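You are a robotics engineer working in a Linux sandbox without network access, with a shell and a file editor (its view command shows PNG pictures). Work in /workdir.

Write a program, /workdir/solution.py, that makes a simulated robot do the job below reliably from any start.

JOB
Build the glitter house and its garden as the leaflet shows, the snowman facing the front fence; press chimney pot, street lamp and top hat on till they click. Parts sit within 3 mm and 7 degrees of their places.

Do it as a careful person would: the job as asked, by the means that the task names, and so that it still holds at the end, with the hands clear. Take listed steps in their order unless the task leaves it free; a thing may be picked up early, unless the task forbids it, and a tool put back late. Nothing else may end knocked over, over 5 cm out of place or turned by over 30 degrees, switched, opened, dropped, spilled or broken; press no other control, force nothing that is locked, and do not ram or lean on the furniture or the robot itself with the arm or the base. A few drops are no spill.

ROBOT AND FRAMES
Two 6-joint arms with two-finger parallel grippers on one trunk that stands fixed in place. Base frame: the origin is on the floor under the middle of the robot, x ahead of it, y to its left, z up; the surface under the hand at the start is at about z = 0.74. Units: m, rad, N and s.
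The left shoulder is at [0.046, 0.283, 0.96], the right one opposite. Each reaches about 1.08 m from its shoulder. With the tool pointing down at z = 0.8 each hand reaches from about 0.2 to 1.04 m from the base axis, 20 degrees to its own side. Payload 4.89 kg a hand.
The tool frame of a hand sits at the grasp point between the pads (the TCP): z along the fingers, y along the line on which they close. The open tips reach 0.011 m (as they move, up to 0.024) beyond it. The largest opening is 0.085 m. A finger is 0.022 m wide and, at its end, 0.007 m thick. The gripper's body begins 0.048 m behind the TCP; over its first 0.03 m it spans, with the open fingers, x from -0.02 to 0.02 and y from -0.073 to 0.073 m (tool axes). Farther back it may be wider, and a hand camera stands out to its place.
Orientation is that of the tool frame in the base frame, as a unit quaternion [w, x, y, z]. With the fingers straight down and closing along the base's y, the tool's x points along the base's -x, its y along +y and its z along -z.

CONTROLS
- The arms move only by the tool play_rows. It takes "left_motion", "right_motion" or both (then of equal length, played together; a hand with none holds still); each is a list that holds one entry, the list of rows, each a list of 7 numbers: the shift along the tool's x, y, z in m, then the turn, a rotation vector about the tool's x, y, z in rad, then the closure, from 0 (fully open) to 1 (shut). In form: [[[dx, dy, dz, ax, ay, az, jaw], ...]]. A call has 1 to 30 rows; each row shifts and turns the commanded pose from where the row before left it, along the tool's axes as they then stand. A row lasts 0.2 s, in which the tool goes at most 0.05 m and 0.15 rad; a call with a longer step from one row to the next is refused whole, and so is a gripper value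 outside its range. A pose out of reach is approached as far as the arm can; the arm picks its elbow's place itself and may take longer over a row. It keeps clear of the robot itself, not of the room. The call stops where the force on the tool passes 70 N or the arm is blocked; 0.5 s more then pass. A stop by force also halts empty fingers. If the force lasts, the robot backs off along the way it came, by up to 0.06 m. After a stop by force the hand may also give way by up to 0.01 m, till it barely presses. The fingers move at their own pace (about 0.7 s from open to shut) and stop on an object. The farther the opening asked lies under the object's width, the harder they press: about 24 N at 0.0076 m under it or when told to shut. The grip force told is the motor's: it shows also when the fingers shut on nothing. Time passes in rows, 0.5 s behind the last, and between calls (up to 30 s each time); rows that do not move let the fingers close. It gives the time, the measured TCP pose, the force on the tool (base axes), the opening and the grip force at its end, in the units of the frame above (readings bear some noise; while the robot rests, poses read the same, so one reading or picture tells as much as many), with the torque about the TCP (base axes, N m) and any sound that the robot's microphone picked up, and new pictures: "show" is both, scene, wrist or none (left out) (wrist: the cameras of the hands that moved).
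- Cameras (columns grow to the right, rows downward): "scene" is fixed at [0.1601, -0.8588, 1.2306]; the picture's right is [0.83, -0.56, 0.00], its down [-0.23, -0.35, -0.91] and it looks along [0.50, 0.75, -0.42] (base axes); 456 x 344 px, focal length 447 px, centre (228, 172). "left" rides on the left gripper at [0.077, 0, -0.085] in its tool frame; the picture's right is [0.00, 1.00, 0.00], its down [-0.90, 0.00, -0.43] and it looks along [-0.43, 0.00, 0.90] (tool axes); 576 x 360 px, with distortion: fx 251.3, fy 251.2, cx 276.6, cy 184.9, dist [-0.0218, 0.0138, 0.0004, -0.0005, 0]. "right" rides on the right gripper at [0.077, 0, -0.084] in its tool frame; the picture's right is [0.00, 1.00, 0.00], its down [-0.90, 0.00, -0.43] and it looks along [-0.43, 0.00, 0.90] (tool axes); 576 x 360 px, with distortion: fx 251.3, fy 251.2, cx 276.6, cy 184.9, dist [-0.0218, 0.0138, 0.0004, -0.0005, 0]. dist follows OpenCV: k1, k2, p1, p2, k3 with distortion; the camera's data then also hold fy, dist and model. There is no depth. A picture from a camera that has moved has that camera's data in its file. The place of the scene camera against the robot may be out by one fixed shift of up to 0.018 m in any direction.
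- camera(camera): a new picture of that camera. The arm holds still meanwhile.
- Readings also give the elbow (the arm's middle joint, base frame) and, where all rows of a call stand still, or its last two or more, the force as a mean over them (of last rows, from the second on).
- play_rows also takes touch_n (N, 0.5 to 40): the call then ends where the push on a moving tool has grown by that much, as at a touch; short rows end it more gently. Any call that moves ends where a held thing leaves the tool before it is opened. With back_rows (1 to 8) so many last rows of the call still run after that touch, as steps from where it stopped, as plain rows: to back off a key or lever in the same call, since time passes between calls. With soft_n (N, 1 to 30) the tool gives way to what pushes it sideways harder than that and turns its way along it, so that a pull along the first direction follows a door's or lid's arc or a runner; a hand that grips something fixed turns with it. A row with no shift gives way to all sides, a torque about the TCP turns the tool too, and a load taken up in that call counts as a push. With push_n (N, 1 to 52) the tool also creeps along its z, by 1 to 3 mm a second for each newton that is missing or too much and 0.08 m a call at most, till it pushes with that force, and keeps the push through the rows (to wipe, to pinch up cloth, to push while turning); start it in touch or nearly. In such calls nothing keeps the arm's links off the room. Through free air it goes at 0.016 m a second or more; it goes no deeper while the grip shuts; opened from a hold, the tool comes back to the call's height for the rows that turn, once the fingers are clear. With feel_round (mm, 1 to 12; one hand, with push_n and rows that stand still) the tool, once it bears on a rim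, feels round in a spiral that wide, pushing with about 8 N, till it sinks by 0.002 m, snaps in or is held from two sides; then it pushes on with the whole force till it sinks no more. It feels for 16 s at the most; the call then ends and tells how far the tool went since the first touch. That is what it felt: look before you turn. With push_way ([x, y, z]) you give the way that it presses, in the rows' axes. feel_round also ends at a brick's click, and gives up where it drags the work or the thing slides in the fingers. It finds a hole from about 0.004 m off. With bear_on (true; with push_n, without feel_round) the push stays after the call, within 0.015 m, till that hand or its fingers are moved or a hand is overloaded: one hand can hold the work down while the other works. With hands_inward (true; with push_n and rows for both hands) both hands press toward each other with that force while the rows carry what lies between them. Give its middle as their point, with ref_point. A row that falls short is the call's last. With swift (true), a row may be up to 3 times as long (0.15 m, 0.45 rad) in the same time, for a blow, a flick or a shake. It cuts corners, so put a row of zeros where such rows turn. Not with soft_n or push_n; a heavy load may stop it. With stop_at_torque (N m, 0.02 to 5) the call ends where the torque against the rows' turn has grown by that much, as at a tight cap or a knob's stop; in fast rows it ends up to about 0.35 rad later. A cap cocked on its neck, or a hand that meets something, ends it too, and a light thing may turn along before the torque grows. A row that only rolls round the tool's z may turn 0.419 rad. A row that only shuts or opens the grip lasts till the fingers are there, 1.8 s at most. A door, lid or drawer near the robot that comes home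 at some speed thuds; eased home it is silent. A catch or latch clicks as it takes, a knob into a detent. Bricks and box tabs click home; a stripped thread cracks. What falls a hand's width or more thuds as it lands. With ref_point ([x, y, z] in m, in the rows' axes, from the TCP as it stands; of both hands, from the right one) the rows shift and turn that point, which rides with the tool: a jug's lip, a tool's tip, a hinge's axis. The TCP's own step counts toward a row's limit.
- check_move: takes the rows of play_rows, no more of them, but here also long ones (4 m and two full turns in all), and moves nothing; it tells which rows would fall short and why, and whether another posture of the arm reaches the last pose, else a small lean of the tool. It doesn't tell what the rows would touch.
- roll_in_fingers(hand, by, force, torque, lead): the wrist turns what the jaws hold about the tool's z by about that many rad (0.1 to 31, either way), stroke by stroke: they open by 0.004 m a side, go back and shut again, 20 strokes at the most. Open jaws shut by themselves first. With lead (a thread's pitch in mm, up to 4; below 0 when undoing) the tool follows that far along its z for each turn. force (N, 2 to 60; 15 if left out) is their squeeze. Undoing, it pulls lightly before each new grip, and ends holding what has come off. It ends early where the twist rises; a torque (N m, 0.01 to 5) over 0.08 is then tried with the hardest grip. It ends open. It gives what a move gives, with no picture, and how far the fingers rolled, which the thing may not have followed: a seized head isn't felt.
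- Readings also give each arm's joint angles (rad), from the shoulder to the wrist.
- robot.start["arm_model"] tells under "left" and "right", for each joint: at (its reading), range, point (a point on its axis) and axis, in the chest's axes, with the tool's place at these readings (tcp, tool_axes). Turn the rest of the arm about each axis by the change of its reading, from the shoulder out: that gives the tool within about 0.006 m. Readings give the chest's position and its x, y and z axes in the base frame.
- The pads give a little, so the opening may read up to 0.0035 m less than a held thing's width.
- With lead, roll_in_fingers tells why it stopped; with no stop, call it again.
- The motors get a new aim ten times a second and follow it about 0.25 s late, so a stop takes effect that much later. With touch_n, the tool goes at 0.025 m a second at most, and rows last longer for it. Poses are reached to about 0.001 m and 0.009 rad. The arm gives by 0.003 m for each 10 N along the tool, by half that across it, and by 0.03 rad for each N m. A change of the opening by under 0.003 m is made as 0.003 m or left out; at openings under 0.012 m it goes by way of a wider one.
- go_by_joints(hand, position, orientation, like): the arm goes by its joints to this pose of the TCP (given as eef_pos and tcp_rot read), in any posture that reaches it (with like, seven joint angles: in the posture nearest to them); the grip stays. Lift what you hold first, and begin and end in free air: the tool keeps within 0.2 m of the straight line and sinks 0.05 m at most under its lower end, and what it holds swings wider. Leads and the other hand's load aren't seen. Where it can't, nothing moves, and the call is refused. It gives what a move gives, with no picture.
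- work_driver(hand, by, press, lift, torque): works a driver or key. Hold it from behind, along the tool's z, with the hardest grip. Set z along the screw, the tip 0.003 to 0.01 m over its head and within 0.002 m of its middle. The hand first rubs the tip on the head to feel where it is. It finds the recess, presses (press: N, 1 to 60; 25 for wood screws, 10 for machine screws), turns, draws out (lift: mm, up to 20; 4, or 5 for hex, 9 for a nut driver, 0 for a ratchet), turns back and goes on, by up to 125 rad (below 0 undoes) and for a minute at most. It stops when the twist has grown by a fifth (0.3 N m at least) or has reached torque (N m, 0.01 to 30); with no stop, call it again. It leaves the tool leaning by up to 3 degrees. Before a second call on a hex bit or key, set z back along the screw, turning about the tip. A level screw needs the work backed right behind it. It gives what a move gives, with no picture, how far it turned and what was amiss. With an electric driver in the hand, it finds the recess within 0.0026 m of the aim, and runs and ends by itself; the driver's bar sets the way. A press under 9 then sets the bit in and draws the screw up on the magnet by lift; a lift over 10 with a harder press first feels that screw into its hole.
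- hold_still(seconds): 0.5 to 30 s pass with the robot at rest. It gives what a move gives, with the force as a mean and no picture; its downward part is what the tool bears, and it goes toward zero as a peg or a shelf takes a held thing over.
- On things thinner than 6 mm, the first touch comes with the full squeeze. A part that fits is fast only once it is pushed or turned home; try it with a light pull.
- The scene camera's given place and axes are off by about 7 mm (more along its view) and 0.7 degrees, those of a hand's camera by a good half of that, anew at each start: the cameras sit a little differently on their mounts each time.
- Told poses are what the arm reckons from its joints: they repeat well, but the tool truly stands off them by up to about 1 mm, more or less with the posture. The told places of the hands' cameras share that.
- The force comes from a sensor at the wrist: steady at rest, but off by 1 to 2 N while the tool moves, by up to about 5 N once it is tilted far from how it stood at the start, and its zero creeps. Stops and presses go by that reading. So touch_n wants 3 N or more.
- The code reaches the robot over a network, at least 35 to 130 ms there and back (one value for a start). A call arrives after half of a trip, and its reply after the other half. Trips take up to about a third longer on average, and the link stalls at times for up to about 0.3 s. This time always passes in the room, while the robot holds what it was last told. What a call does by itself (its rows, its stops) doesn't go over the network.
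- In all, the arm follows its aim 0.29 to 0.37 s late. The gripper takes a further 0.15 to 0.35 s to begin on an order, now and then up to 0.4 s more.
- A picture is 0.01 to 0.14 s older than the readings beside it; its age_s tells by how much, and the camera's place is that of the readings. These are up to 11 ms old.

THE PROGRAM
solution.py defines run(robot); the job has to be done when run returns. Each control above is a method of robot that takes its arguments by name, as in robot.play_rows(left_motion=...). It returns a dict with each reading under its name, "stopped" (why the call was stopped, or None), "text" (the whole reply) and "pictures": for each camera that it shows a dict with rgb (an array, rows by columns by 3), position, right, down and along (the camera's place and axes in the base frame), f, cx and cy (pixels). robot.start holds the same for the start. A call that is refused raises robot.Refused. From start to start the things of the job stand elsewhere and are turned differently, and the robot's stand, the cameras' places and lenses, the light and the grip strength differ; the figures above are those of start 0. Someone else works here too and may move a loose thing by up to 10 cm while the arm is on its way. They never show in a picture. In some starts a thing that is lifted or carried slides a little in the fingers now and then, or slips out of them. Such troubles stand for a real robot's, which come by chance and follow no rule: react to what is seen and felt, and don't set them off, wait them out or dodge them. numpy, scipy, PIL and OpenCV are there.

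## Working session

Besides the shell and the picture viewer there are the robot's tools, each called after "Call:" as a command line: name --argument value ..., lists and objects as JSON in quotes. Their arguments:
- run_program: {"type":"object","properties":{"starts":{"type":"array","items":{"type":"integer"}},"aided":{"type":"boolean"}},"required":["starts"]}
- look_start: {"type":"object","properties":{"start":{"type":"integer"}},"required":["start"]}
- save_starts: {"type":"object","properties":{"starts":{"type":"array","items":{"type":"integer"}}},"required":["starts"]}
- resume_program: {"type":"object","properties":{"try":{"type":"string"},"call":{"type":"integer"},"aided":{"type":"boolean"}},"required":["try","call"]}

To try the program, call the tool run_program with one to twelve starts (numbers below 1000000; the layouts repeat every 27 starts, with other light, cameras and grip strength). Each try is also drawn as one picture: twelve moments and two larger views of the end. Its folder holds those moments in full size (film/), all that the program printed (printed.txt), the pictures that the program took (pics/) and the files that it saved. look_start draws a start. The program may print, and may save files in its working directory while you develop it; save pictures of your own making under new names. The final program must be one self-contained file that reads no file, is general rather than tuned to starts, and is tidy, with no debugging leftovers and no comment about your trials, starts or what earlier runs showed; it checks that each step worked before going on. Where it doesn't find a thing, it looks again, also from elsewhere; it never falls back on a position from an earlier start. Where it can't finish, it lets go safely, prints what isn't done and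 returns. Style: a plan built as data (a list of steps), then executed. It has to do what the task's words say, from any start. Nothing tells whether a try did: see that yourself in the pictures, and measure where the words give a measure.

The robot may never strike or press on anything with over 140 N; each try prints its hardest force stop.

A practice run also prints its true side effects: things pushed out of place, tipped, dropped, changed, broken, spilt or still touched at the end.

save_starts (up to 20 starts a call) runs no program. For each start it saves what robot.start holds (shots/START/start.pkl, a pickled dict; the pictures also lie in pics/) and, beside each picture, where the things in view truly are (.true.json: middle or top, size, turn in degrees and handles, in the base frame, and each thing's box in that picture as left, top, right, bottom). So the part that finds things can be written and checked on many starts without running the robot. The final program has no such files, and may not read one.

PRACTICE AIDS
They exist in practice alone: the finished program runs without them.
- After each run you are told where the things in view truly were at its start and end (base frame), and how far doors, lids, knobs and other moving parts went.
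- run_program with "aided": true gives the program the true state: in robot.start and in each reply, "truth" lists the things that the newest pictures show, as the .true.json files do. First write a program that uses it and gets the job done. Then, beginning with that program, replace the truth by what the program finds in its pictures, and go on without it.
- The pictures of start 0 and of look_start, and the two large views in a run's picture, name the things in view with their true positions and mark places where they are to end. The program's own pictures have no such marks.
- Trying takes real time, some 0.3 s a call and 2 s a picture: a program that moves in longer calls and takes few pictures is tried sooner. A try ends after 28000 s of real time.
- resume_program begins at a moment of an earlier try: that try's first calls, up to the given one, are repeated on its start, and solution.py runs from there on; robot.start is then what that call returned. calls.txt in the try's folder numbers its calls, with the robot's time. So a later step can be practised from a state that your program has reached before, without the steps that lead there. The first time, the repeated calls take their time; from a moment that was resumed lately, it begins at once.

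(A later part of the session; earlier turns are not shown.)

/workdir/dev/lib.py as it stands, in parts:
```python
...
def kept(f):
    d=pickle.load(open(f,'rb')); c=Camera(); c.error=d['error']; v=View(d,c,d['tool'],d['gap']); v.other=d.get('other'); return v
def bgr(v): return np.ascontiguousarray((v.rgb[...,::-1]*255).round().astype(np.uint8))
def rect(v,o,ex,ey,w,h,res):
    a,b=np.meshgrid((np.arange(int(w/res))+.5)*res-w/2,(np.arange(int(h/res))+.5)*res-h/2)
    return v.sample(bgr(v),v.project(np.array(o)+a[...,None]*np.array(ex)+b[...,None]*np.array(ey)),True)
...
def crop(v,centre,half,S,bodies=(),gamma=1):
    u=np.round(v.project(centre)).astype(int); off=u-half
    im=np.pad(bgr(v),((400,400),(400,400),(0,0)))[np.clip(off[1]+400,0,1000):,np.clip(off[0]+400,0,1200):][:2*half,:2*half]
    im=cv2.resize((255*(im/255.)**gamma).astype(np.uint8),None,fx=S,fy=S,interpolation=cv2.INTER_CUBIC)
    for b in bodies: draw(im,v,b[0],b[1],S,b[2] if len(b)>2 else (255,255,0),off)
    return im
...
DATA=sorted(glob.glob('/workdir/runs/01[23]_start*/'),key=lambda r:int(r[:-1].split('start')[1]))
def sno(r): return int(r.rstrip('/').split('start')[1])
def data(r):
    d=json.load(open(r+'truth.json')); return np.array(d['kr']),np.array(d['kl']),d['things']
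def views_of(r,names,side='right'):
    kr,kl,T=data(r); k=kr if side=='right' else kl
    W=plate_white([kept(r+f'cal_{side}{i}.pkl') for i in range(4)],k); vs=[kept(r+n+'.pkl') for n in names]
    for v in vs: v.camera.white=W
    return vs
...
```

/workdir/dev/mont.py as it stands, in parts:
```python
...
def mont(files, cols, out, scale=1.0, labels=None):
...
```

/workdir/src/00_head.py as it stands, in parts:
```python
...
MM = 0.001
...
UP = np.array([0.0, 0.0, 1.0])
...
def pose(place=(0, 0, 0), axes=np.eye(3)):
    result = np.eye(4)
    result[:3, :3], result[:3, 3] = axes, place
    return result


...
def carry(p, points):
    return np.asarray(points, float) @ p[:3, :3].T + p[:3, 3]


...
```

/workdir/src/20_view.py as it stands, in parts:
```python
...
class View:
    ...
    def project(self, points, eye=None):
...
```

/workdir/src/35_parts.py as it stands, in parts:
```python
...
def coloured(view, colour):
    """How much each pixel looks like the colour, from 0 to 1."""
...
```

```bash
cd /workdir && cat dev/s1.py dev/s2.py dev/x2.py; ls runs; ls runs/013_start1 | head -50; ls shots | tr '\n' ' '; ls v | tr '\n' ' '
```

```text
from lib import *
from multiprocessing import Pool
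cv2.setNumThreads(1)
ORDER=['roof','tall tree','small tree','small tree','snowman','street lamp','tea light','chimney pot','top hat']
def one(r):
    kr,kl,T=data(r); vs=views_of(r,[f'survey{i}' for i in range(4)]); B=fixed_bodies(kr); out=[]; t0=time.time(); res=[]
    for kind in ORDER:
        S=[Sight(v,B) for v in vs]
        spots=colour_spots(S,kind,kr,(-0.155,0.16),(-0.56,-0.04),4)
        f=recognise(S,kind,spots,kr)
        if f is None: out.append(kind[:9]+' NONE'); continue
        B.append(Body(SHAPES[kind],f.frame)); e=vs_truth(kind,f.frame,T); res.append((kind,f.frame))
        bad=e is not None and (np.linalg.norm(e[0])>4 or abs(e[1]-e[2])>10 or abs(e[3])>15)
        out.append('%s %.2f'%(kind.split()[-1][:4],f.score)+(' BAD%s'%(str((e[0].round(),round(e[1]),e[2],round(e[3])))) if bad else ' t%d'%(tilt_of(f.frame)/DEG) if e is None else ''))
    pickle.dump(res,open(r+'found.pkl','wb'))
    return '%d %.0fs '%(sno(r),time.time()-t0)+'|'.join(out)
if __name__=='__main__':
    sel=[r for r in DATA if len(sys.argv)<2 or str(sno(r)) in sys.argv[1:]]
    with Pool(2) as p:
        for o in p.imap(one,sel): print(o,flush=True)
from lib import *
from multiprocessing import Pool
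cv2.setNumThreads(1)
def one(r):
    kr,kl,T=data(r); F=pickle.load(open(r+'found.pkl','rb')); out=[]; t0=time.time()
    for l in open(r+'log.txt'):
        if not l.startswith('IDX'): continue
        n,nm,c=json.loads(l[4:]); kind=NAMES[nm]; names=[f'close{n}_{k}' for k in (0,1) if os.path.exists(r+f'close{n}_{k}.pkl')]
        i=min([i for i,(k,f) in enumerate(F) if k==kind],key=lambda i:np.linalg.norm(F[i][1][:3,3]-c))
        B=fixed_bodies(kr)+[Body(SHAPES[k],f) for j,(k,f) in enumerate(F) if j!=i]
        S=[Sight(v,B) for v in views_of(r,names)]; x,y,_=carry(inverse(kr),c)
        f=recognise(S,kind,colour_spots(S,kind,kr,(x-.05,x+.05),(y-.05,y+.05),1),kr)
        if f is None: out.append(kind+' NONE'); continue
        e=vs_truth(kind,f.frame,T)
        out.append('%s %.2f %.1f %.1f %.1f'%(kind[:4],f.score,*e[0])+(' t%d/%d'%(e[1],e[2]) if e[1]>0.5 or e[2] else '')+(' y%.1f'%e[3] if KINDS[kind].turns else ''))
    return '%d %.0fs '%(sno(r),time.time()-t0)+'|'.join(out)
if __name__=='__main__':
    sel=[r for r in DATA if len(sys.argv)<2 or str(sno(r)) in sys.argv[1:]]
    with Pool(2) as p:
        for o in p.imap(one,sel): print(o,flush=True)
def run(robot):
    R,L=Hand(robot,'right'),Hand(robot,'left'); kit=pose([0.561,0.06,0.762])
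    L.move(pose([0.5,0.45,1.05],DOWN)); R.move(pose([0.5,-0.4,1.05],DOWN)); kl=quick_cal(L,kit,-1); L.move(pose([0.5,0.45,1.05],DOWN)); kr=quick_cal(R,kit,1)
    kr=pose(kr[:3,3])
    def rep(h,n,g): 
        t=h.reply['text']; 
        say(' ',n,(h.now-g)[:3,3]*1000,h.force,h.gap,h.reply['stopped'],{k:v for k,v in h.reply.items() if not k.startswith(('left','right','chest','text','pictures','stopped','truth'))})
    def pick(h,n,p,yaw,w,hi=0.95):
        T=tool_axes(yaw*DEG); g=pose(np.array(p)+[0,0,0.024],T)
        h.open_to(w+0.014); h.move(pose([*h.now[:2,3],max(hi,h.now[2,3])],h.aim[:3,:3]),pose([*p[:2],hi],T),raised(g,0.04)); h.move(g,step=0.005,touch_n=5)
        h.open_to(0); say(n,h.gap,h.reply[h.side+'_gripper_force'],h.reply['stopped'],(h.now-g)[:3,3]*1000); keep(h.view(),n+'_0')
        h.move(raised(g,0.02),step=0.005); say(' lift',h.gap,h.reply['stopped']); 
        if h.gap<0.002:
            say(h.reply['text']); return pick(h,n,p,yaw,w,hi)
        h.move(pose([*p[:2],hi],T))
    def hover(h,n,k,p,yaw,up,off=(0,0,0),hi=0.95):
        g=k@pose(np.array(p)*MM+[0,0,0.024],tool_axes(yaw*DEG)); a=shifted(g,np.array(off)*MM)
        h.move(pose([*a[:2,3],hi],g[:3,:3]),raised(a,up+0.03)); h.move(raised(a,up+0.003),step=0.01); 
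        if any(off): h.move(raised(g,up+0.003),step=0.002)
        rep(h,'hover',g); keep(h.view(),n+'_1'); return g
    def insert(h,n,g,w,deep=0.003):
        h.move(raised(g,-deep),step=0.002,touch_n=4); rep(h,'touch',g)
        if h.now[2,3]-g[2,3]>0.004:
            say(h.reply['text'])
            h.play([h.aim]*3,push_n=10,feel_round=3); rep(h,'feel',g); say(h.reply['text'])
        leave(h,n,w)
    def leave(h,n,w):
        keep(h.view(),n+'_2'); h.open_to(w+0.008); h.move(raised(h.aim,0.03),step=0.01); h.move(raised(h.aim,0.06)); keep(h.view(),n+'_3')
    def press(h,n,g,w):
        h.move(raised(g,-0.002),step=0.001,touch_n=3); rep(h,'touch',g); say(h.reply['text'])
        for f in (6,12,20,30,40,50):
            h.play([h.aim]*6,push_n=f); rep(h,f'push{f}',g)
            if f==20 or 'lick' in h.reply['text']: say(h.reply['text'])
            if 'lick' in h.reply['text']: break
        leave(h,n,w)
    pick(R,'tea',(0.452,-0.118,0.749+0.012),90,0.038); g=hover(R,'tea',kr,(40,30,12-9),90,0.009); insert(R,'tea',g,0.038,0.006)
    R.move(pose([0.5,-0.4,1.05],DOWN))
    def panel_(n,src,dst,yaw0,yaw1,zt,off=(0,0,0),dy=0):
        p=carry(kl,np.array([src[0],src[1]+dy,-13+zt])*MM); pick(L,n,p,yaw0,0.005)
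        g=hover(L,n,kl,(dst[0],dst[1]+dy,zt-9),yaw1,0.009,off); insert(L,n,g,0.005)
    panel_('wall0',(5,295),(40,-4.5),-90,0,40); panel_('wall1',(75,295),(40,64.5),-90,0,40)
    panel_('door',(5,202),(10,30),-90,-90,70,(-2,0,0)); panel_('back',(75,202),(70,30),-90,-90,70,(2,0,0))
    L.move(pose([0.5,0.45,1.05],DOWN))
    pick(R,'roof',(0.608,-0.172,0.749+0.055),0,0.02,1.02); g=hover(R,'roof',kr,(40,30,41+55),0,0.008,hi=1.02); insert(R,'roof',g,0.02,0.008); zr=R.now[2,3]-0.09-g[2,3]; 
    pick(R,'pot',(0.442,-0.374,0.749+0.004),0,0.015,1.0); g=hover(R,'pot',kr,(40,30,41+70+4),0,0.010,hi=1.0); press(R,'pot',g,0.015)
    pick(R,'tall',(0.637,-0.356,0.762),90,0.037,0.97); g=hover(R,'tall',kr,(64,-50,4),90,0.009,hi=0.97); insert(R,'tall',g,0.037)
    pick(R,'snow',(0.503,-0.244,0.749+0.014),73,0.026,0.97); g=hover(R,'snow',kr,(-4,-76,5),0,0.009,hi=0.97); insert(R,'snow',g,0.026,0.006)
    pick(R,'hat',(0.582,-0.325,0.749+0.006),0,0.016,0.97); g=hover(R,'hat',kr,(-4,-76,42+6),0,0.012,hi=0.97); press(R,'hat',g,0.016)
    for i,(y,t) in enumerate(((0,-10),(60,10),(0,30))): keep(R.look_from(viewing(carry(kr,[0.02,-0.02,0.05]),y*DEG,t*DEG,0.27)),f'end{i}')
002_start1
004_start0
005_start0
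006_start0
007_start0
008_start10
009_start10
010_start10
011_start10
012_start0
012_start2
013_start1
013_start11
013_start12
013_start16
013_start20
013_start22
013_start3
013_start4
013_start8
013_start9
cal_left0.pkl
cal_left1.pkl
cal_left2.pkl
cal_left3.pkl
cal_right0.pkl
cal_right1.pkl
cal_right2.pkl
cal_right3.pkl
calls.txt
close0_0.pkl
close0_1.pkl
close1_0.pkl
close1_1.pkl
close2_0.pkl
close2_1.pkl
close3_0.pkl
close3_1.pkl
close4_0.pkl
close4_1.pkl
close5_0.pkl
close5_1.pkl
close6_0.pkl
close6_1.pkl
film
film.png
found.pkl
leaflet.pkl
log.txt
pics
printed.txt
rack0.pkl
rack1.pkl
solution.py
survey0.pkl
survey1.pkl
survey2.pkl
survey3.pkl
truth.json
0 1 10 11 12 13 14 15 16 17 18 19 2 20 21 22 23 24 25 26 3 4 5 6 7 8 9 a.png b.png c.png 
```

View /workdir/start0/pics/000_scene.png

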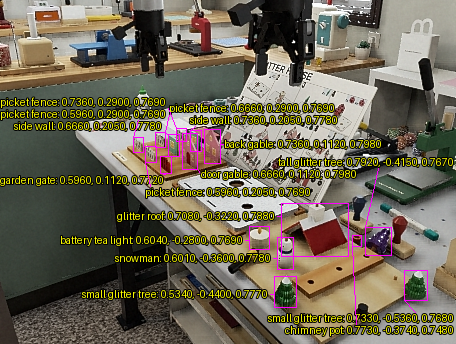

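```bash
cd /workdir/dev && cat mont.py && python3 -c "
from lib import *
r='/workdir/runs/013_start8/'
ims=[bgr(kept(r+n+'.pkl')) for n in ('survey1','survey2','rack0','leaflet')]
cv2.imwrite('/workdir/v/a.png',np.vstack([np.hstack(ims[:2]),np.hstack(ims[2:])]))
"; ls /workdir/runs/009_start10 | tr '\n' ' '
```

```text
import sys, cv2, numpy as np
def mont(files, cols, out, scale=1.0, labels=None):
    ims=[cv2.imread(f) if isinstance(f,str) else f for f in files]
    h=max(i.shape[0] for i in ims); w=max(i.shape[1] for i in ims)
    rows=(len(ims)+cols-1)//cols
    M=np.zeros((rows*h,cols*w,3),np.uint8)
    for k,i in enumerate(ims):
        i=i.copy()
        if labels: cv2.putText(i,str(labels[k]),(4,16),cv2.FONT_HERSHEY_SIMPLEX,0.55,(0,255,255),2)
        M[(k//cols)*h:(k//cols)*h+i.shape[0],(k%cols)*w:(k%cols)*w+i.shape[1]]=i
    if scale!=1: M=cv2.resize(M,None,fx=scale,fy=scale,interpolation=cv2.INTER_CUBIC if scale>1 else cv2.INTER_AREA)
    cv2.imwrite(out,M)
back_0.pkl back_1.pkl back_2.pkl back_3.pkl cal_left0.pkl cal_left1.pkl cal_left2.pkl cal_left3.pkl cal_right0.pkl cal_right1.pkl cal_right2.pkl cal_right3.pkl calls.txt door_0.pkl door_1.pkl door_2.pkl door_3.pkl end0.pkl end1.pkl end2.pkl film film.png hat_0.pkl hat_1.pkl hat_2.pkl hat_3.pkl log.txt pics pot_0.pkl pot_1.pkl pot_2.pkl pot_3.pkl printed.txt roof_0.pkl roof_1.pkl roof_2.pkl roof_3.pkl snow_0.pkl snow_1.pkl snow_2.pkl snow_3.pkl solution.py tall_0.pkl tall_1.pkl tall_2.pkl tall_3.pkl tea_0.pkl tea_1.pkl tea_2.pkl tea_3.pkl wall0_0.pkl wall0_1.pkl wall0_2.pkl wall0_3.pkl wall1_0.pkl wall1_1.pkl wall1_2.pkl wall1_3.pkl 
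```

View /workdir/v/a.png

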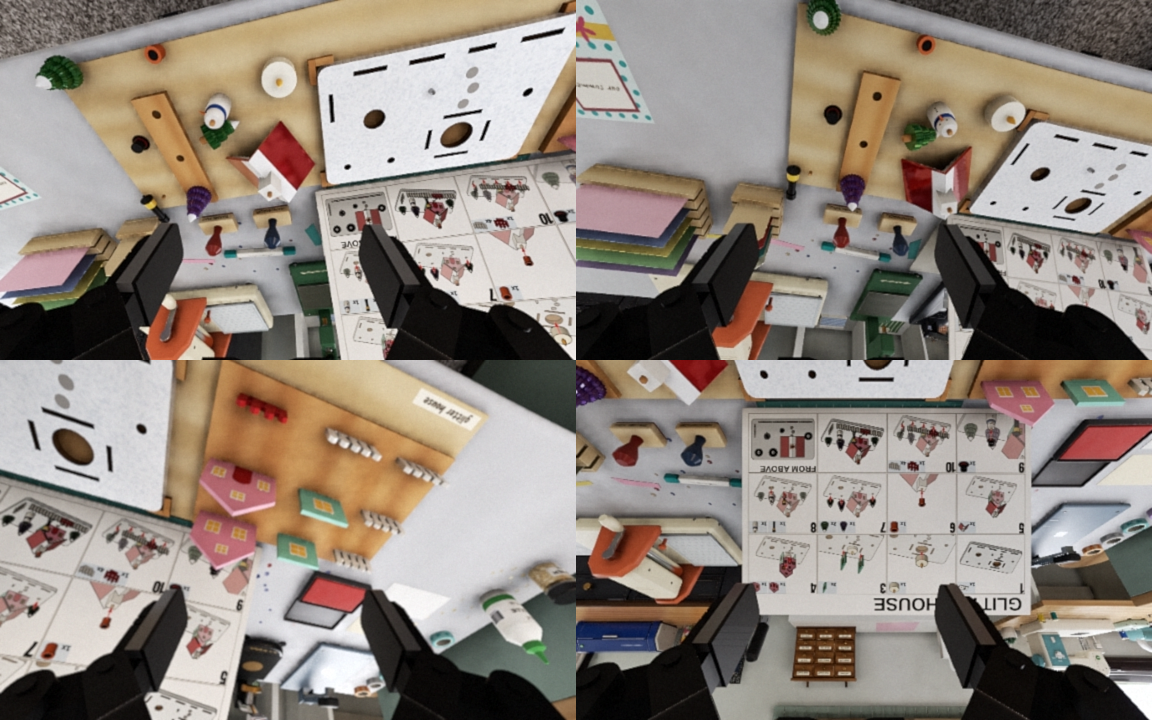

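```bash
cd /workdir/dev && python3 -c "
from lib import *
r='/workdir/runs/009_start10/'; k=pose([0.561,0.06,0.762])
ims=[]
for n in ('end0','end1','end2','back_3'):
    v=kept(r+n+'.pkl'); ims.append(crop(v,carry(k,[0.04,0.03,0.04]),70,2))
r='/workdir/runs/013_start8/'; kr,kl,T=data(r)
for n in ('rack0','rack1','cal_left0','cal_left3'):
    v=kept(r+n+'.pkl'); ims.append(crop(v,carry(kl,[0.04,0.24,0.03]),70,2))
mont(ims,4,'/workdir/v/a.png')
ims=[]
r='/workdir/runs/009_start10/'
for n in ('wall0_1','door_1','roof_1','pot_1','tall_1','snow_1','hat_1','tea_1'):
    v=kept(r+n+'.pkl'); ims.append(crop(v,carry(v.tool,[0,0,0.035]),70,2))
mont(ims,4,'/workdir/v/b.png')
cv2.imwrite('/workdir/v/a.png',np.vstack([cv2.imread('/workdir/v/a.png'),cv2.imread('/workdir/v/b.png')]))
"
```

```text
(no output)
```

View /workdir/v/a.png

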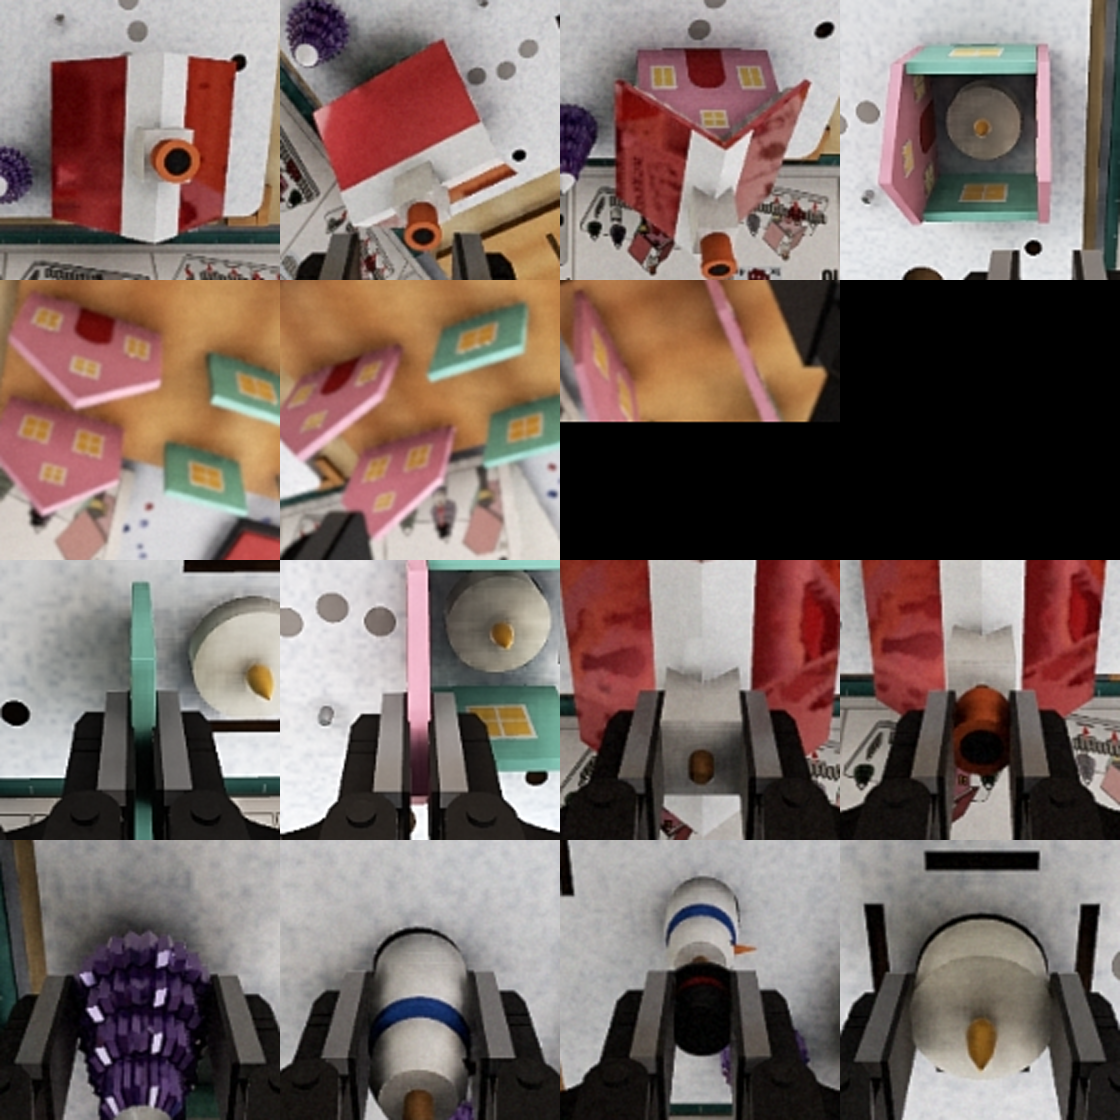

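```bash
cd /workdir/dev && ls /workdir/runs/009_start10/film; python3 -c "
from lib import *
r='/workdir/runs/009_start10/'; k=pose([0.561,0.06,0.762])
ims=[]
for n,p in (('wall1_3',(0.04,0.03,0.03)),('tall_3',(0.04,0.0,0.03)),('tall_1',(0.04,0.0,0.03)),('tea_1',(0.04,0.2,0.03))):
    v=kept(r+n+'.pkl'); ims.append(cv2.resize(bgr(v),None,fx=0.75,fy=0.75))
for f in sorted(glob.glob(r+'film/*'))[-6:-4]:
    im=cv2.imread(f); ims.append(cv2.resize(im,(432,270)))
mont(ims,3,'/workdir/v/a.png')
"
```

```text
00_0s.png
01_22s.png
02_46s.png
03_64s.png
04_82s.png
05_113s.png
06_135s.png
07_174s.png
08_209s.png
09_251s.png
10_317s.png
11_370s.png
```

View /workdir/v/a.png

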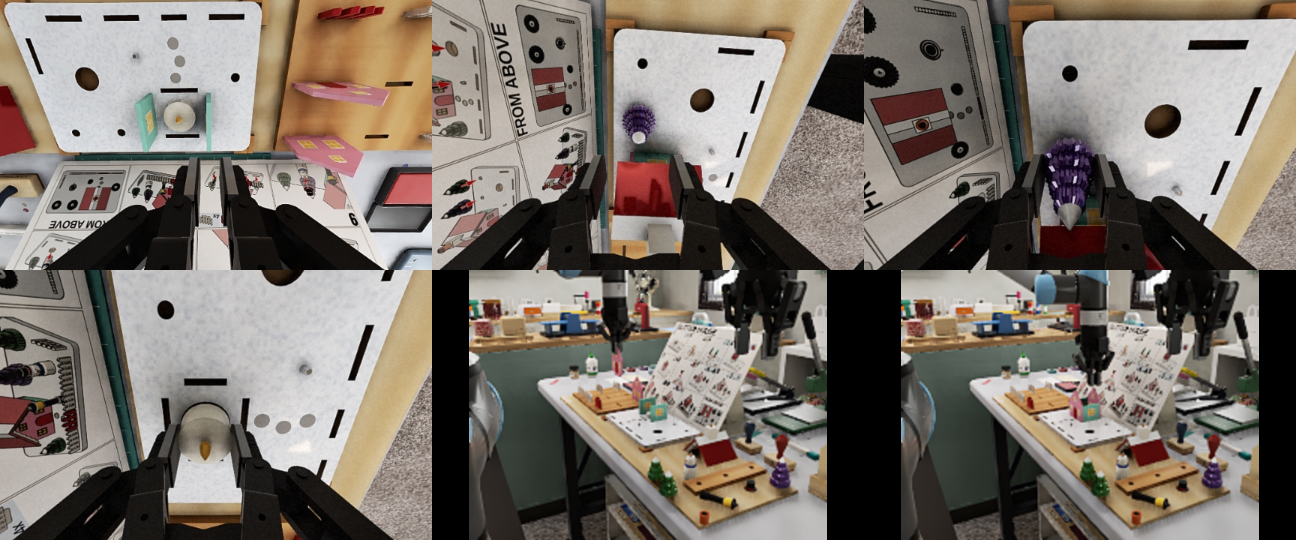

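```bash
cd /workdir/runs && grep -h -i -o "stopped[^\n]\{0,200\}" 00[89]_*/log.txt 01[01]_*/log.txt | sort | uniq -c | sort -rn | head -12; grep -h "lift" 008_*/log.txt 009_*/log.txt | head -12; grep -h -A3 " feel" 009_*/log.txt | cut -c1-420 | head -14; grep -h "push" 009_*/log.txt | cut -c1-200 | head; head -c 600 009_start10/calls.txt
```

```text
     22 stopped i
 lift 0.0368 None
 lift 0.0048 None
 lift 0.0048 None
 lift 0.0048 None
 lift 0.0048 None
 lift 0.02 None
 lift 0.0148 None
 lift 0.0368 None
 lift 0.026 None
 lift 0.0156 None
  feel [ 0.32  0.51 -0.45] [ 0.  -0.6  1.3] 0.0048 stopped in row 3 (left hand): it sank and bears again, or is held from two sides; the commanded pose is now the measured one {'time': 89.9, 'the left tool went since the first touch': [0.0002, 0.0007, -0.0083]}
time: 89.9
left_eef_pos: [0.6003, 0.0558, 0.8168]
left_tcp_rot: [-0.001, -0.003, 1.0, -0.003]
--
  feel [ 1.29  0.09 -0.05] [-0.4  1.7  0.8] 0.0048 stopped in row 3 (left hand): it sank and bears again, or is held from two sides; the commanded pose is now the measured one {'time': 146.2, 'the left tool went since the first touch': [0.0011, 0.0001, -0.0082]}
time: 146.2
left_eef_pos: [0.5713, 0.0899, 0.8472]
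left_tcp_rot: [-0.005, 0.707, 0.707, -0.004]
--
  feel [-0.03  0.91 -0.41] [-4.4  0.   7.7] 0.0368 None {'time': 284.2, 'the right tool went since the first touch': [-0.0002, -0.0003, -0.0002]}
time: 284.2
left_eef_pos: [0.4995, 0.4499, 1.0493]
left_tcp_rot: [0.003, 0.001, 1.0, -0.003]
  push6 [0.27 0.11 1.19] [-0.5 -0.8  6.2] 0.0148 None {'time': 228.8, 'heard': 'snap'}
  push12 [0.47 0.11 1.09] [-0.5 -1.6 11.9] 0.0148 None {'time': 230.8}
  push20 [0.37 0.21 0.89] [-0.2 -2.2 21.2] 0.0148 None {'time': 232.8}
  push30 [ 1.17  0.41 -3.11] [-1.2 -2.9 29.5] 0.0148 None {'time': 234.8}
  push40 [ 1.57  0.51 -3.31] [-0.4 -3.4 38.4] 0.0148 None {'time': 236.8}
  push50 [ 1.67  0.51 -3.61] [-1.1 -3.8 48. ] 0.0148 None {'time': 238.8}
  push6 [0.47 0.31 7.39] [-0.6 -0.5  6.4] 0.0156 None {'time': 344.9}
  push12 [0.67 0.31 7.19] [-1.4 -0.9 13. ] 0.0156 None {'time': 346.9}
  push20 [1.17 0.71 6.79] [-1.5 -1.5 21.1] 0.0156 None {'time': 348.9}
  push30 [2.07 1.01 4.79] [ 0.  -1.3 29.3] 0.0156 None {'time': 350.8}
1 1.6 s play_rows
2 4.2 s play_rows
3 7.3 s play_rows
4 10.7 s play_rows
5 12.9 s play_rows
6 17.1 s play_rows
7 21.6 s play_rows
8 25.0 s play_rows
9 28.4 s play_rows
10 30.6 s play_rows
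11 34.8 s play_rows
12 36.8 s play_rows
13 40.2 s play_rows
14 42.8 s play_rows
15 44.4 s play_rows
16 44.5 s camera
17 46.5 s play_rows
18 48.3 s play_rows
19 51.5 s play_rows
20 53.0 s play_rows
21 53.1 s camera
22 55.7 s play_rows
23 55.8 s camera
24 57.2 s play_rows
25 59.0 s play_rows
26 60.4 s play_rows
27 60.5 s camera
28 64.3 s play_rows
29 65.9 s play_rows
30 70.5 s play_rows
31 72.8 s play_rows
32 7
```

```bash
cd /workdir/runs && grep -h "touch\b" 009_*/log.txt 01[01]_*/log.txt | grep -v "first touch" | cut -c1-260 | head -24; cat 008_*/log.txt | cut -c1-300 | tail -12;  cat 008_*/printed.txt | tail -5 | cut -c1-300; grep -h -i "left the\|no longer\|slip" 0*/log.txt 0*/printed.txt | cut -c1-250 | head -3
```

```text
  touch [-0.13  0.01 -0.41] [ 0.3 -0.5 -0.1] 0.0368 stopped in row 10 (right hand): the force on the tool changed by as much as was asked; the commanded pose now lies on the row's line, as far along as the tool got {'time': 55.7}
  touch [ 0.22 -0.09  7.95] [0.7 0.4 0.2] 0.0048 stopped in row 5 (left hand): the force on the tool changed by as much as was asked; the commanded pose now lies on the row's line, as far along as the tool got {'time': 85.5}
  touch [ 0.06  0.11 -0.15] [-0.6 -0.1  0.9] 0.0048 stopped in row 8 (left hand): the force on the tool changed by as much as was asked; the commanded pose now lies on the row's line, as far along as the tool got {'time': 117.0}
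  touch [ 0.49 -0.11  8.35] [ 0.9 -0.6  1.3] 0.0048 stopped in row 5 (left hand): the force on the tool changed by as much as was asked; the commanded pose now lies on the row's line, as far along as the tool got {'time': 142.5}
  touch [0.09 0.24 0.45] [-0.2  1.   0.2] 0.0048 stopped in row 8 (left hand): the force on the tool changed by as much as was asked; the commanded pose now lies on the row's line, as far along as the tool got {'time': 170.5}
  touch [ 0.17 -0.09 -0.91] [-0.1 -0.6  0.8] 0.02 stopped in row 9 (right hand): the force on the tool changed by as much as was asked; the commanded pose now lies on the row's line, as far along as the tool got {'time': 198.9}
  touch [-0.43  0.11  2.29] [ 0.  -0.5  1.1] 0.0148 stopped in row 13 (right hand): the force on the tool changed by as much as was asked; the commanded pose now lies on the row's line, as far along as the tool got {'time': 226.9}
  touch [0.17 1.11 7.49] [-0.6 -0.3 -0.6] 0.0368 stopped in row 5 (right hand): the force on the tool changed by as much as was asked; the commanded pose now lies on the row's line, as far along as the tool got {'time': 266.5}
  touch [ 0.37 -0.29  7.89] [-0.1 -0.4 -0.6] 0.026 stopped in row 5 (right hand): the force on the tool changed by as much as was asked; the commanded pose now lies on the row's line, as far along as the tool got {'time': 310.0}
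  touch [ 0.07 -0.29  7.49] [-0.1 -0.8  0.2] 0.0156 stopped in row 10 (right hand): the force on the tool changed by as much as was asked; the commanded pose now lies on the row's line, as far along as the tool got {'time': 342.9}
tall 0.0368 43.0 None [ 0.64 -0.36  0.79]
 back [0.3 0.2 0.3]
snow 0.0256 44.0 None [ 0.5  -0.24  0.79]
 back [-0.8  0.3 -0.2]
pot 0.0148 44.5 None [ 0.44 -0.37  0.78]
 back [-0.4  0.  -0.5]
hat 0.0156 43.3 None [ 0.58 -0.33  0.78]
 back [-0.4  0.1  0.3]
lamp 0.0116 43.9 None [ 0.5  -0.34  0.77]
 back [-0.2  0.4 -0.5]
roof 0.02 43.8 None [ 0.61 -0.17  0.83]
 back [ 0.1  0.5 23.2]
```

```bash
cd /workdir/dev && export OMP_NUM_THREADS=1 OPENBLAS_NUM_THREADS=1 && python3 -c "
from lib import *
ims=[]
for r in DATA:
    kr,kl,T=data(r); v=views_of(r,['rack0'],'left')[0]
    c=carry(kl,[0.0025,0.202,-0.013+0.05])
    if len(ims)<4: ims.append(rect(v,c,-kl[:3,1],-UP,0.1,0.1,0.0004))
    coloured(v,'red'); H,S,V=v.cache['hsv']; o=[]
    for y,z in ((0,25),(0,52),(-16,15)):
        p=v.project(carry(kl,np.array([2.5,202+y,-13+z])*MM)).round().astype(int); o+=[(H[p[1],p[0]]+180)%360-180,S[p[1],p[0]],V[p[1],p[0]]]
    print(sno(r),np.round(o,2))
mont(ims,4,'/workdir/v/a.png')
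"
```

```text
0 [ 0.03  0.91  0.46 -2.55  0.43  0.8  -1.45  0.47  0.6 ]
1 [ 1.86  0.91  0.5  -2.88  0.41  0.87 -2.75  0.47  0.67]
2 [ 2.51  0.91  0.5  -4.29  0.41  0.82 -4.31  0.46  0.62]
3 [ 1.72  0.9   0.48 -4.09  0.42  0.82 -3.98  0.46  0.6 ]
4 [ 1.95  0.94  0.47 -1.74  0.43  0.83  0.07  0.48  0.57]
8 [ 1.4   0.89  0.46 -4.18  0.43  0.78 -3.65  0.46  0.59]
9 [ 3.1   0.92  0.54 -1.31  0.4   0.89 -1.29  0.46  0.68]
11 [ 1.78  0.91  0.51 -3.26  0.42  0.86 -0.39  0.47  0.66]
12 [ 1.61  0.89  0.54 -1.86  0.41  0.91 -1.98  0.46  0.7 ]
16 [ 2.58  0.95  0.51 -2.25  0.42  0.9  -2.78  0.48  0.66]
20 [ 2.4   0.92  0.5  -4.85  0.43  0.86 -0.2   0.49  0.61]
22 [ 1.76  0.92  0.47 -3.46  0.43  0.85 -5.16  0.48  0.61]
```

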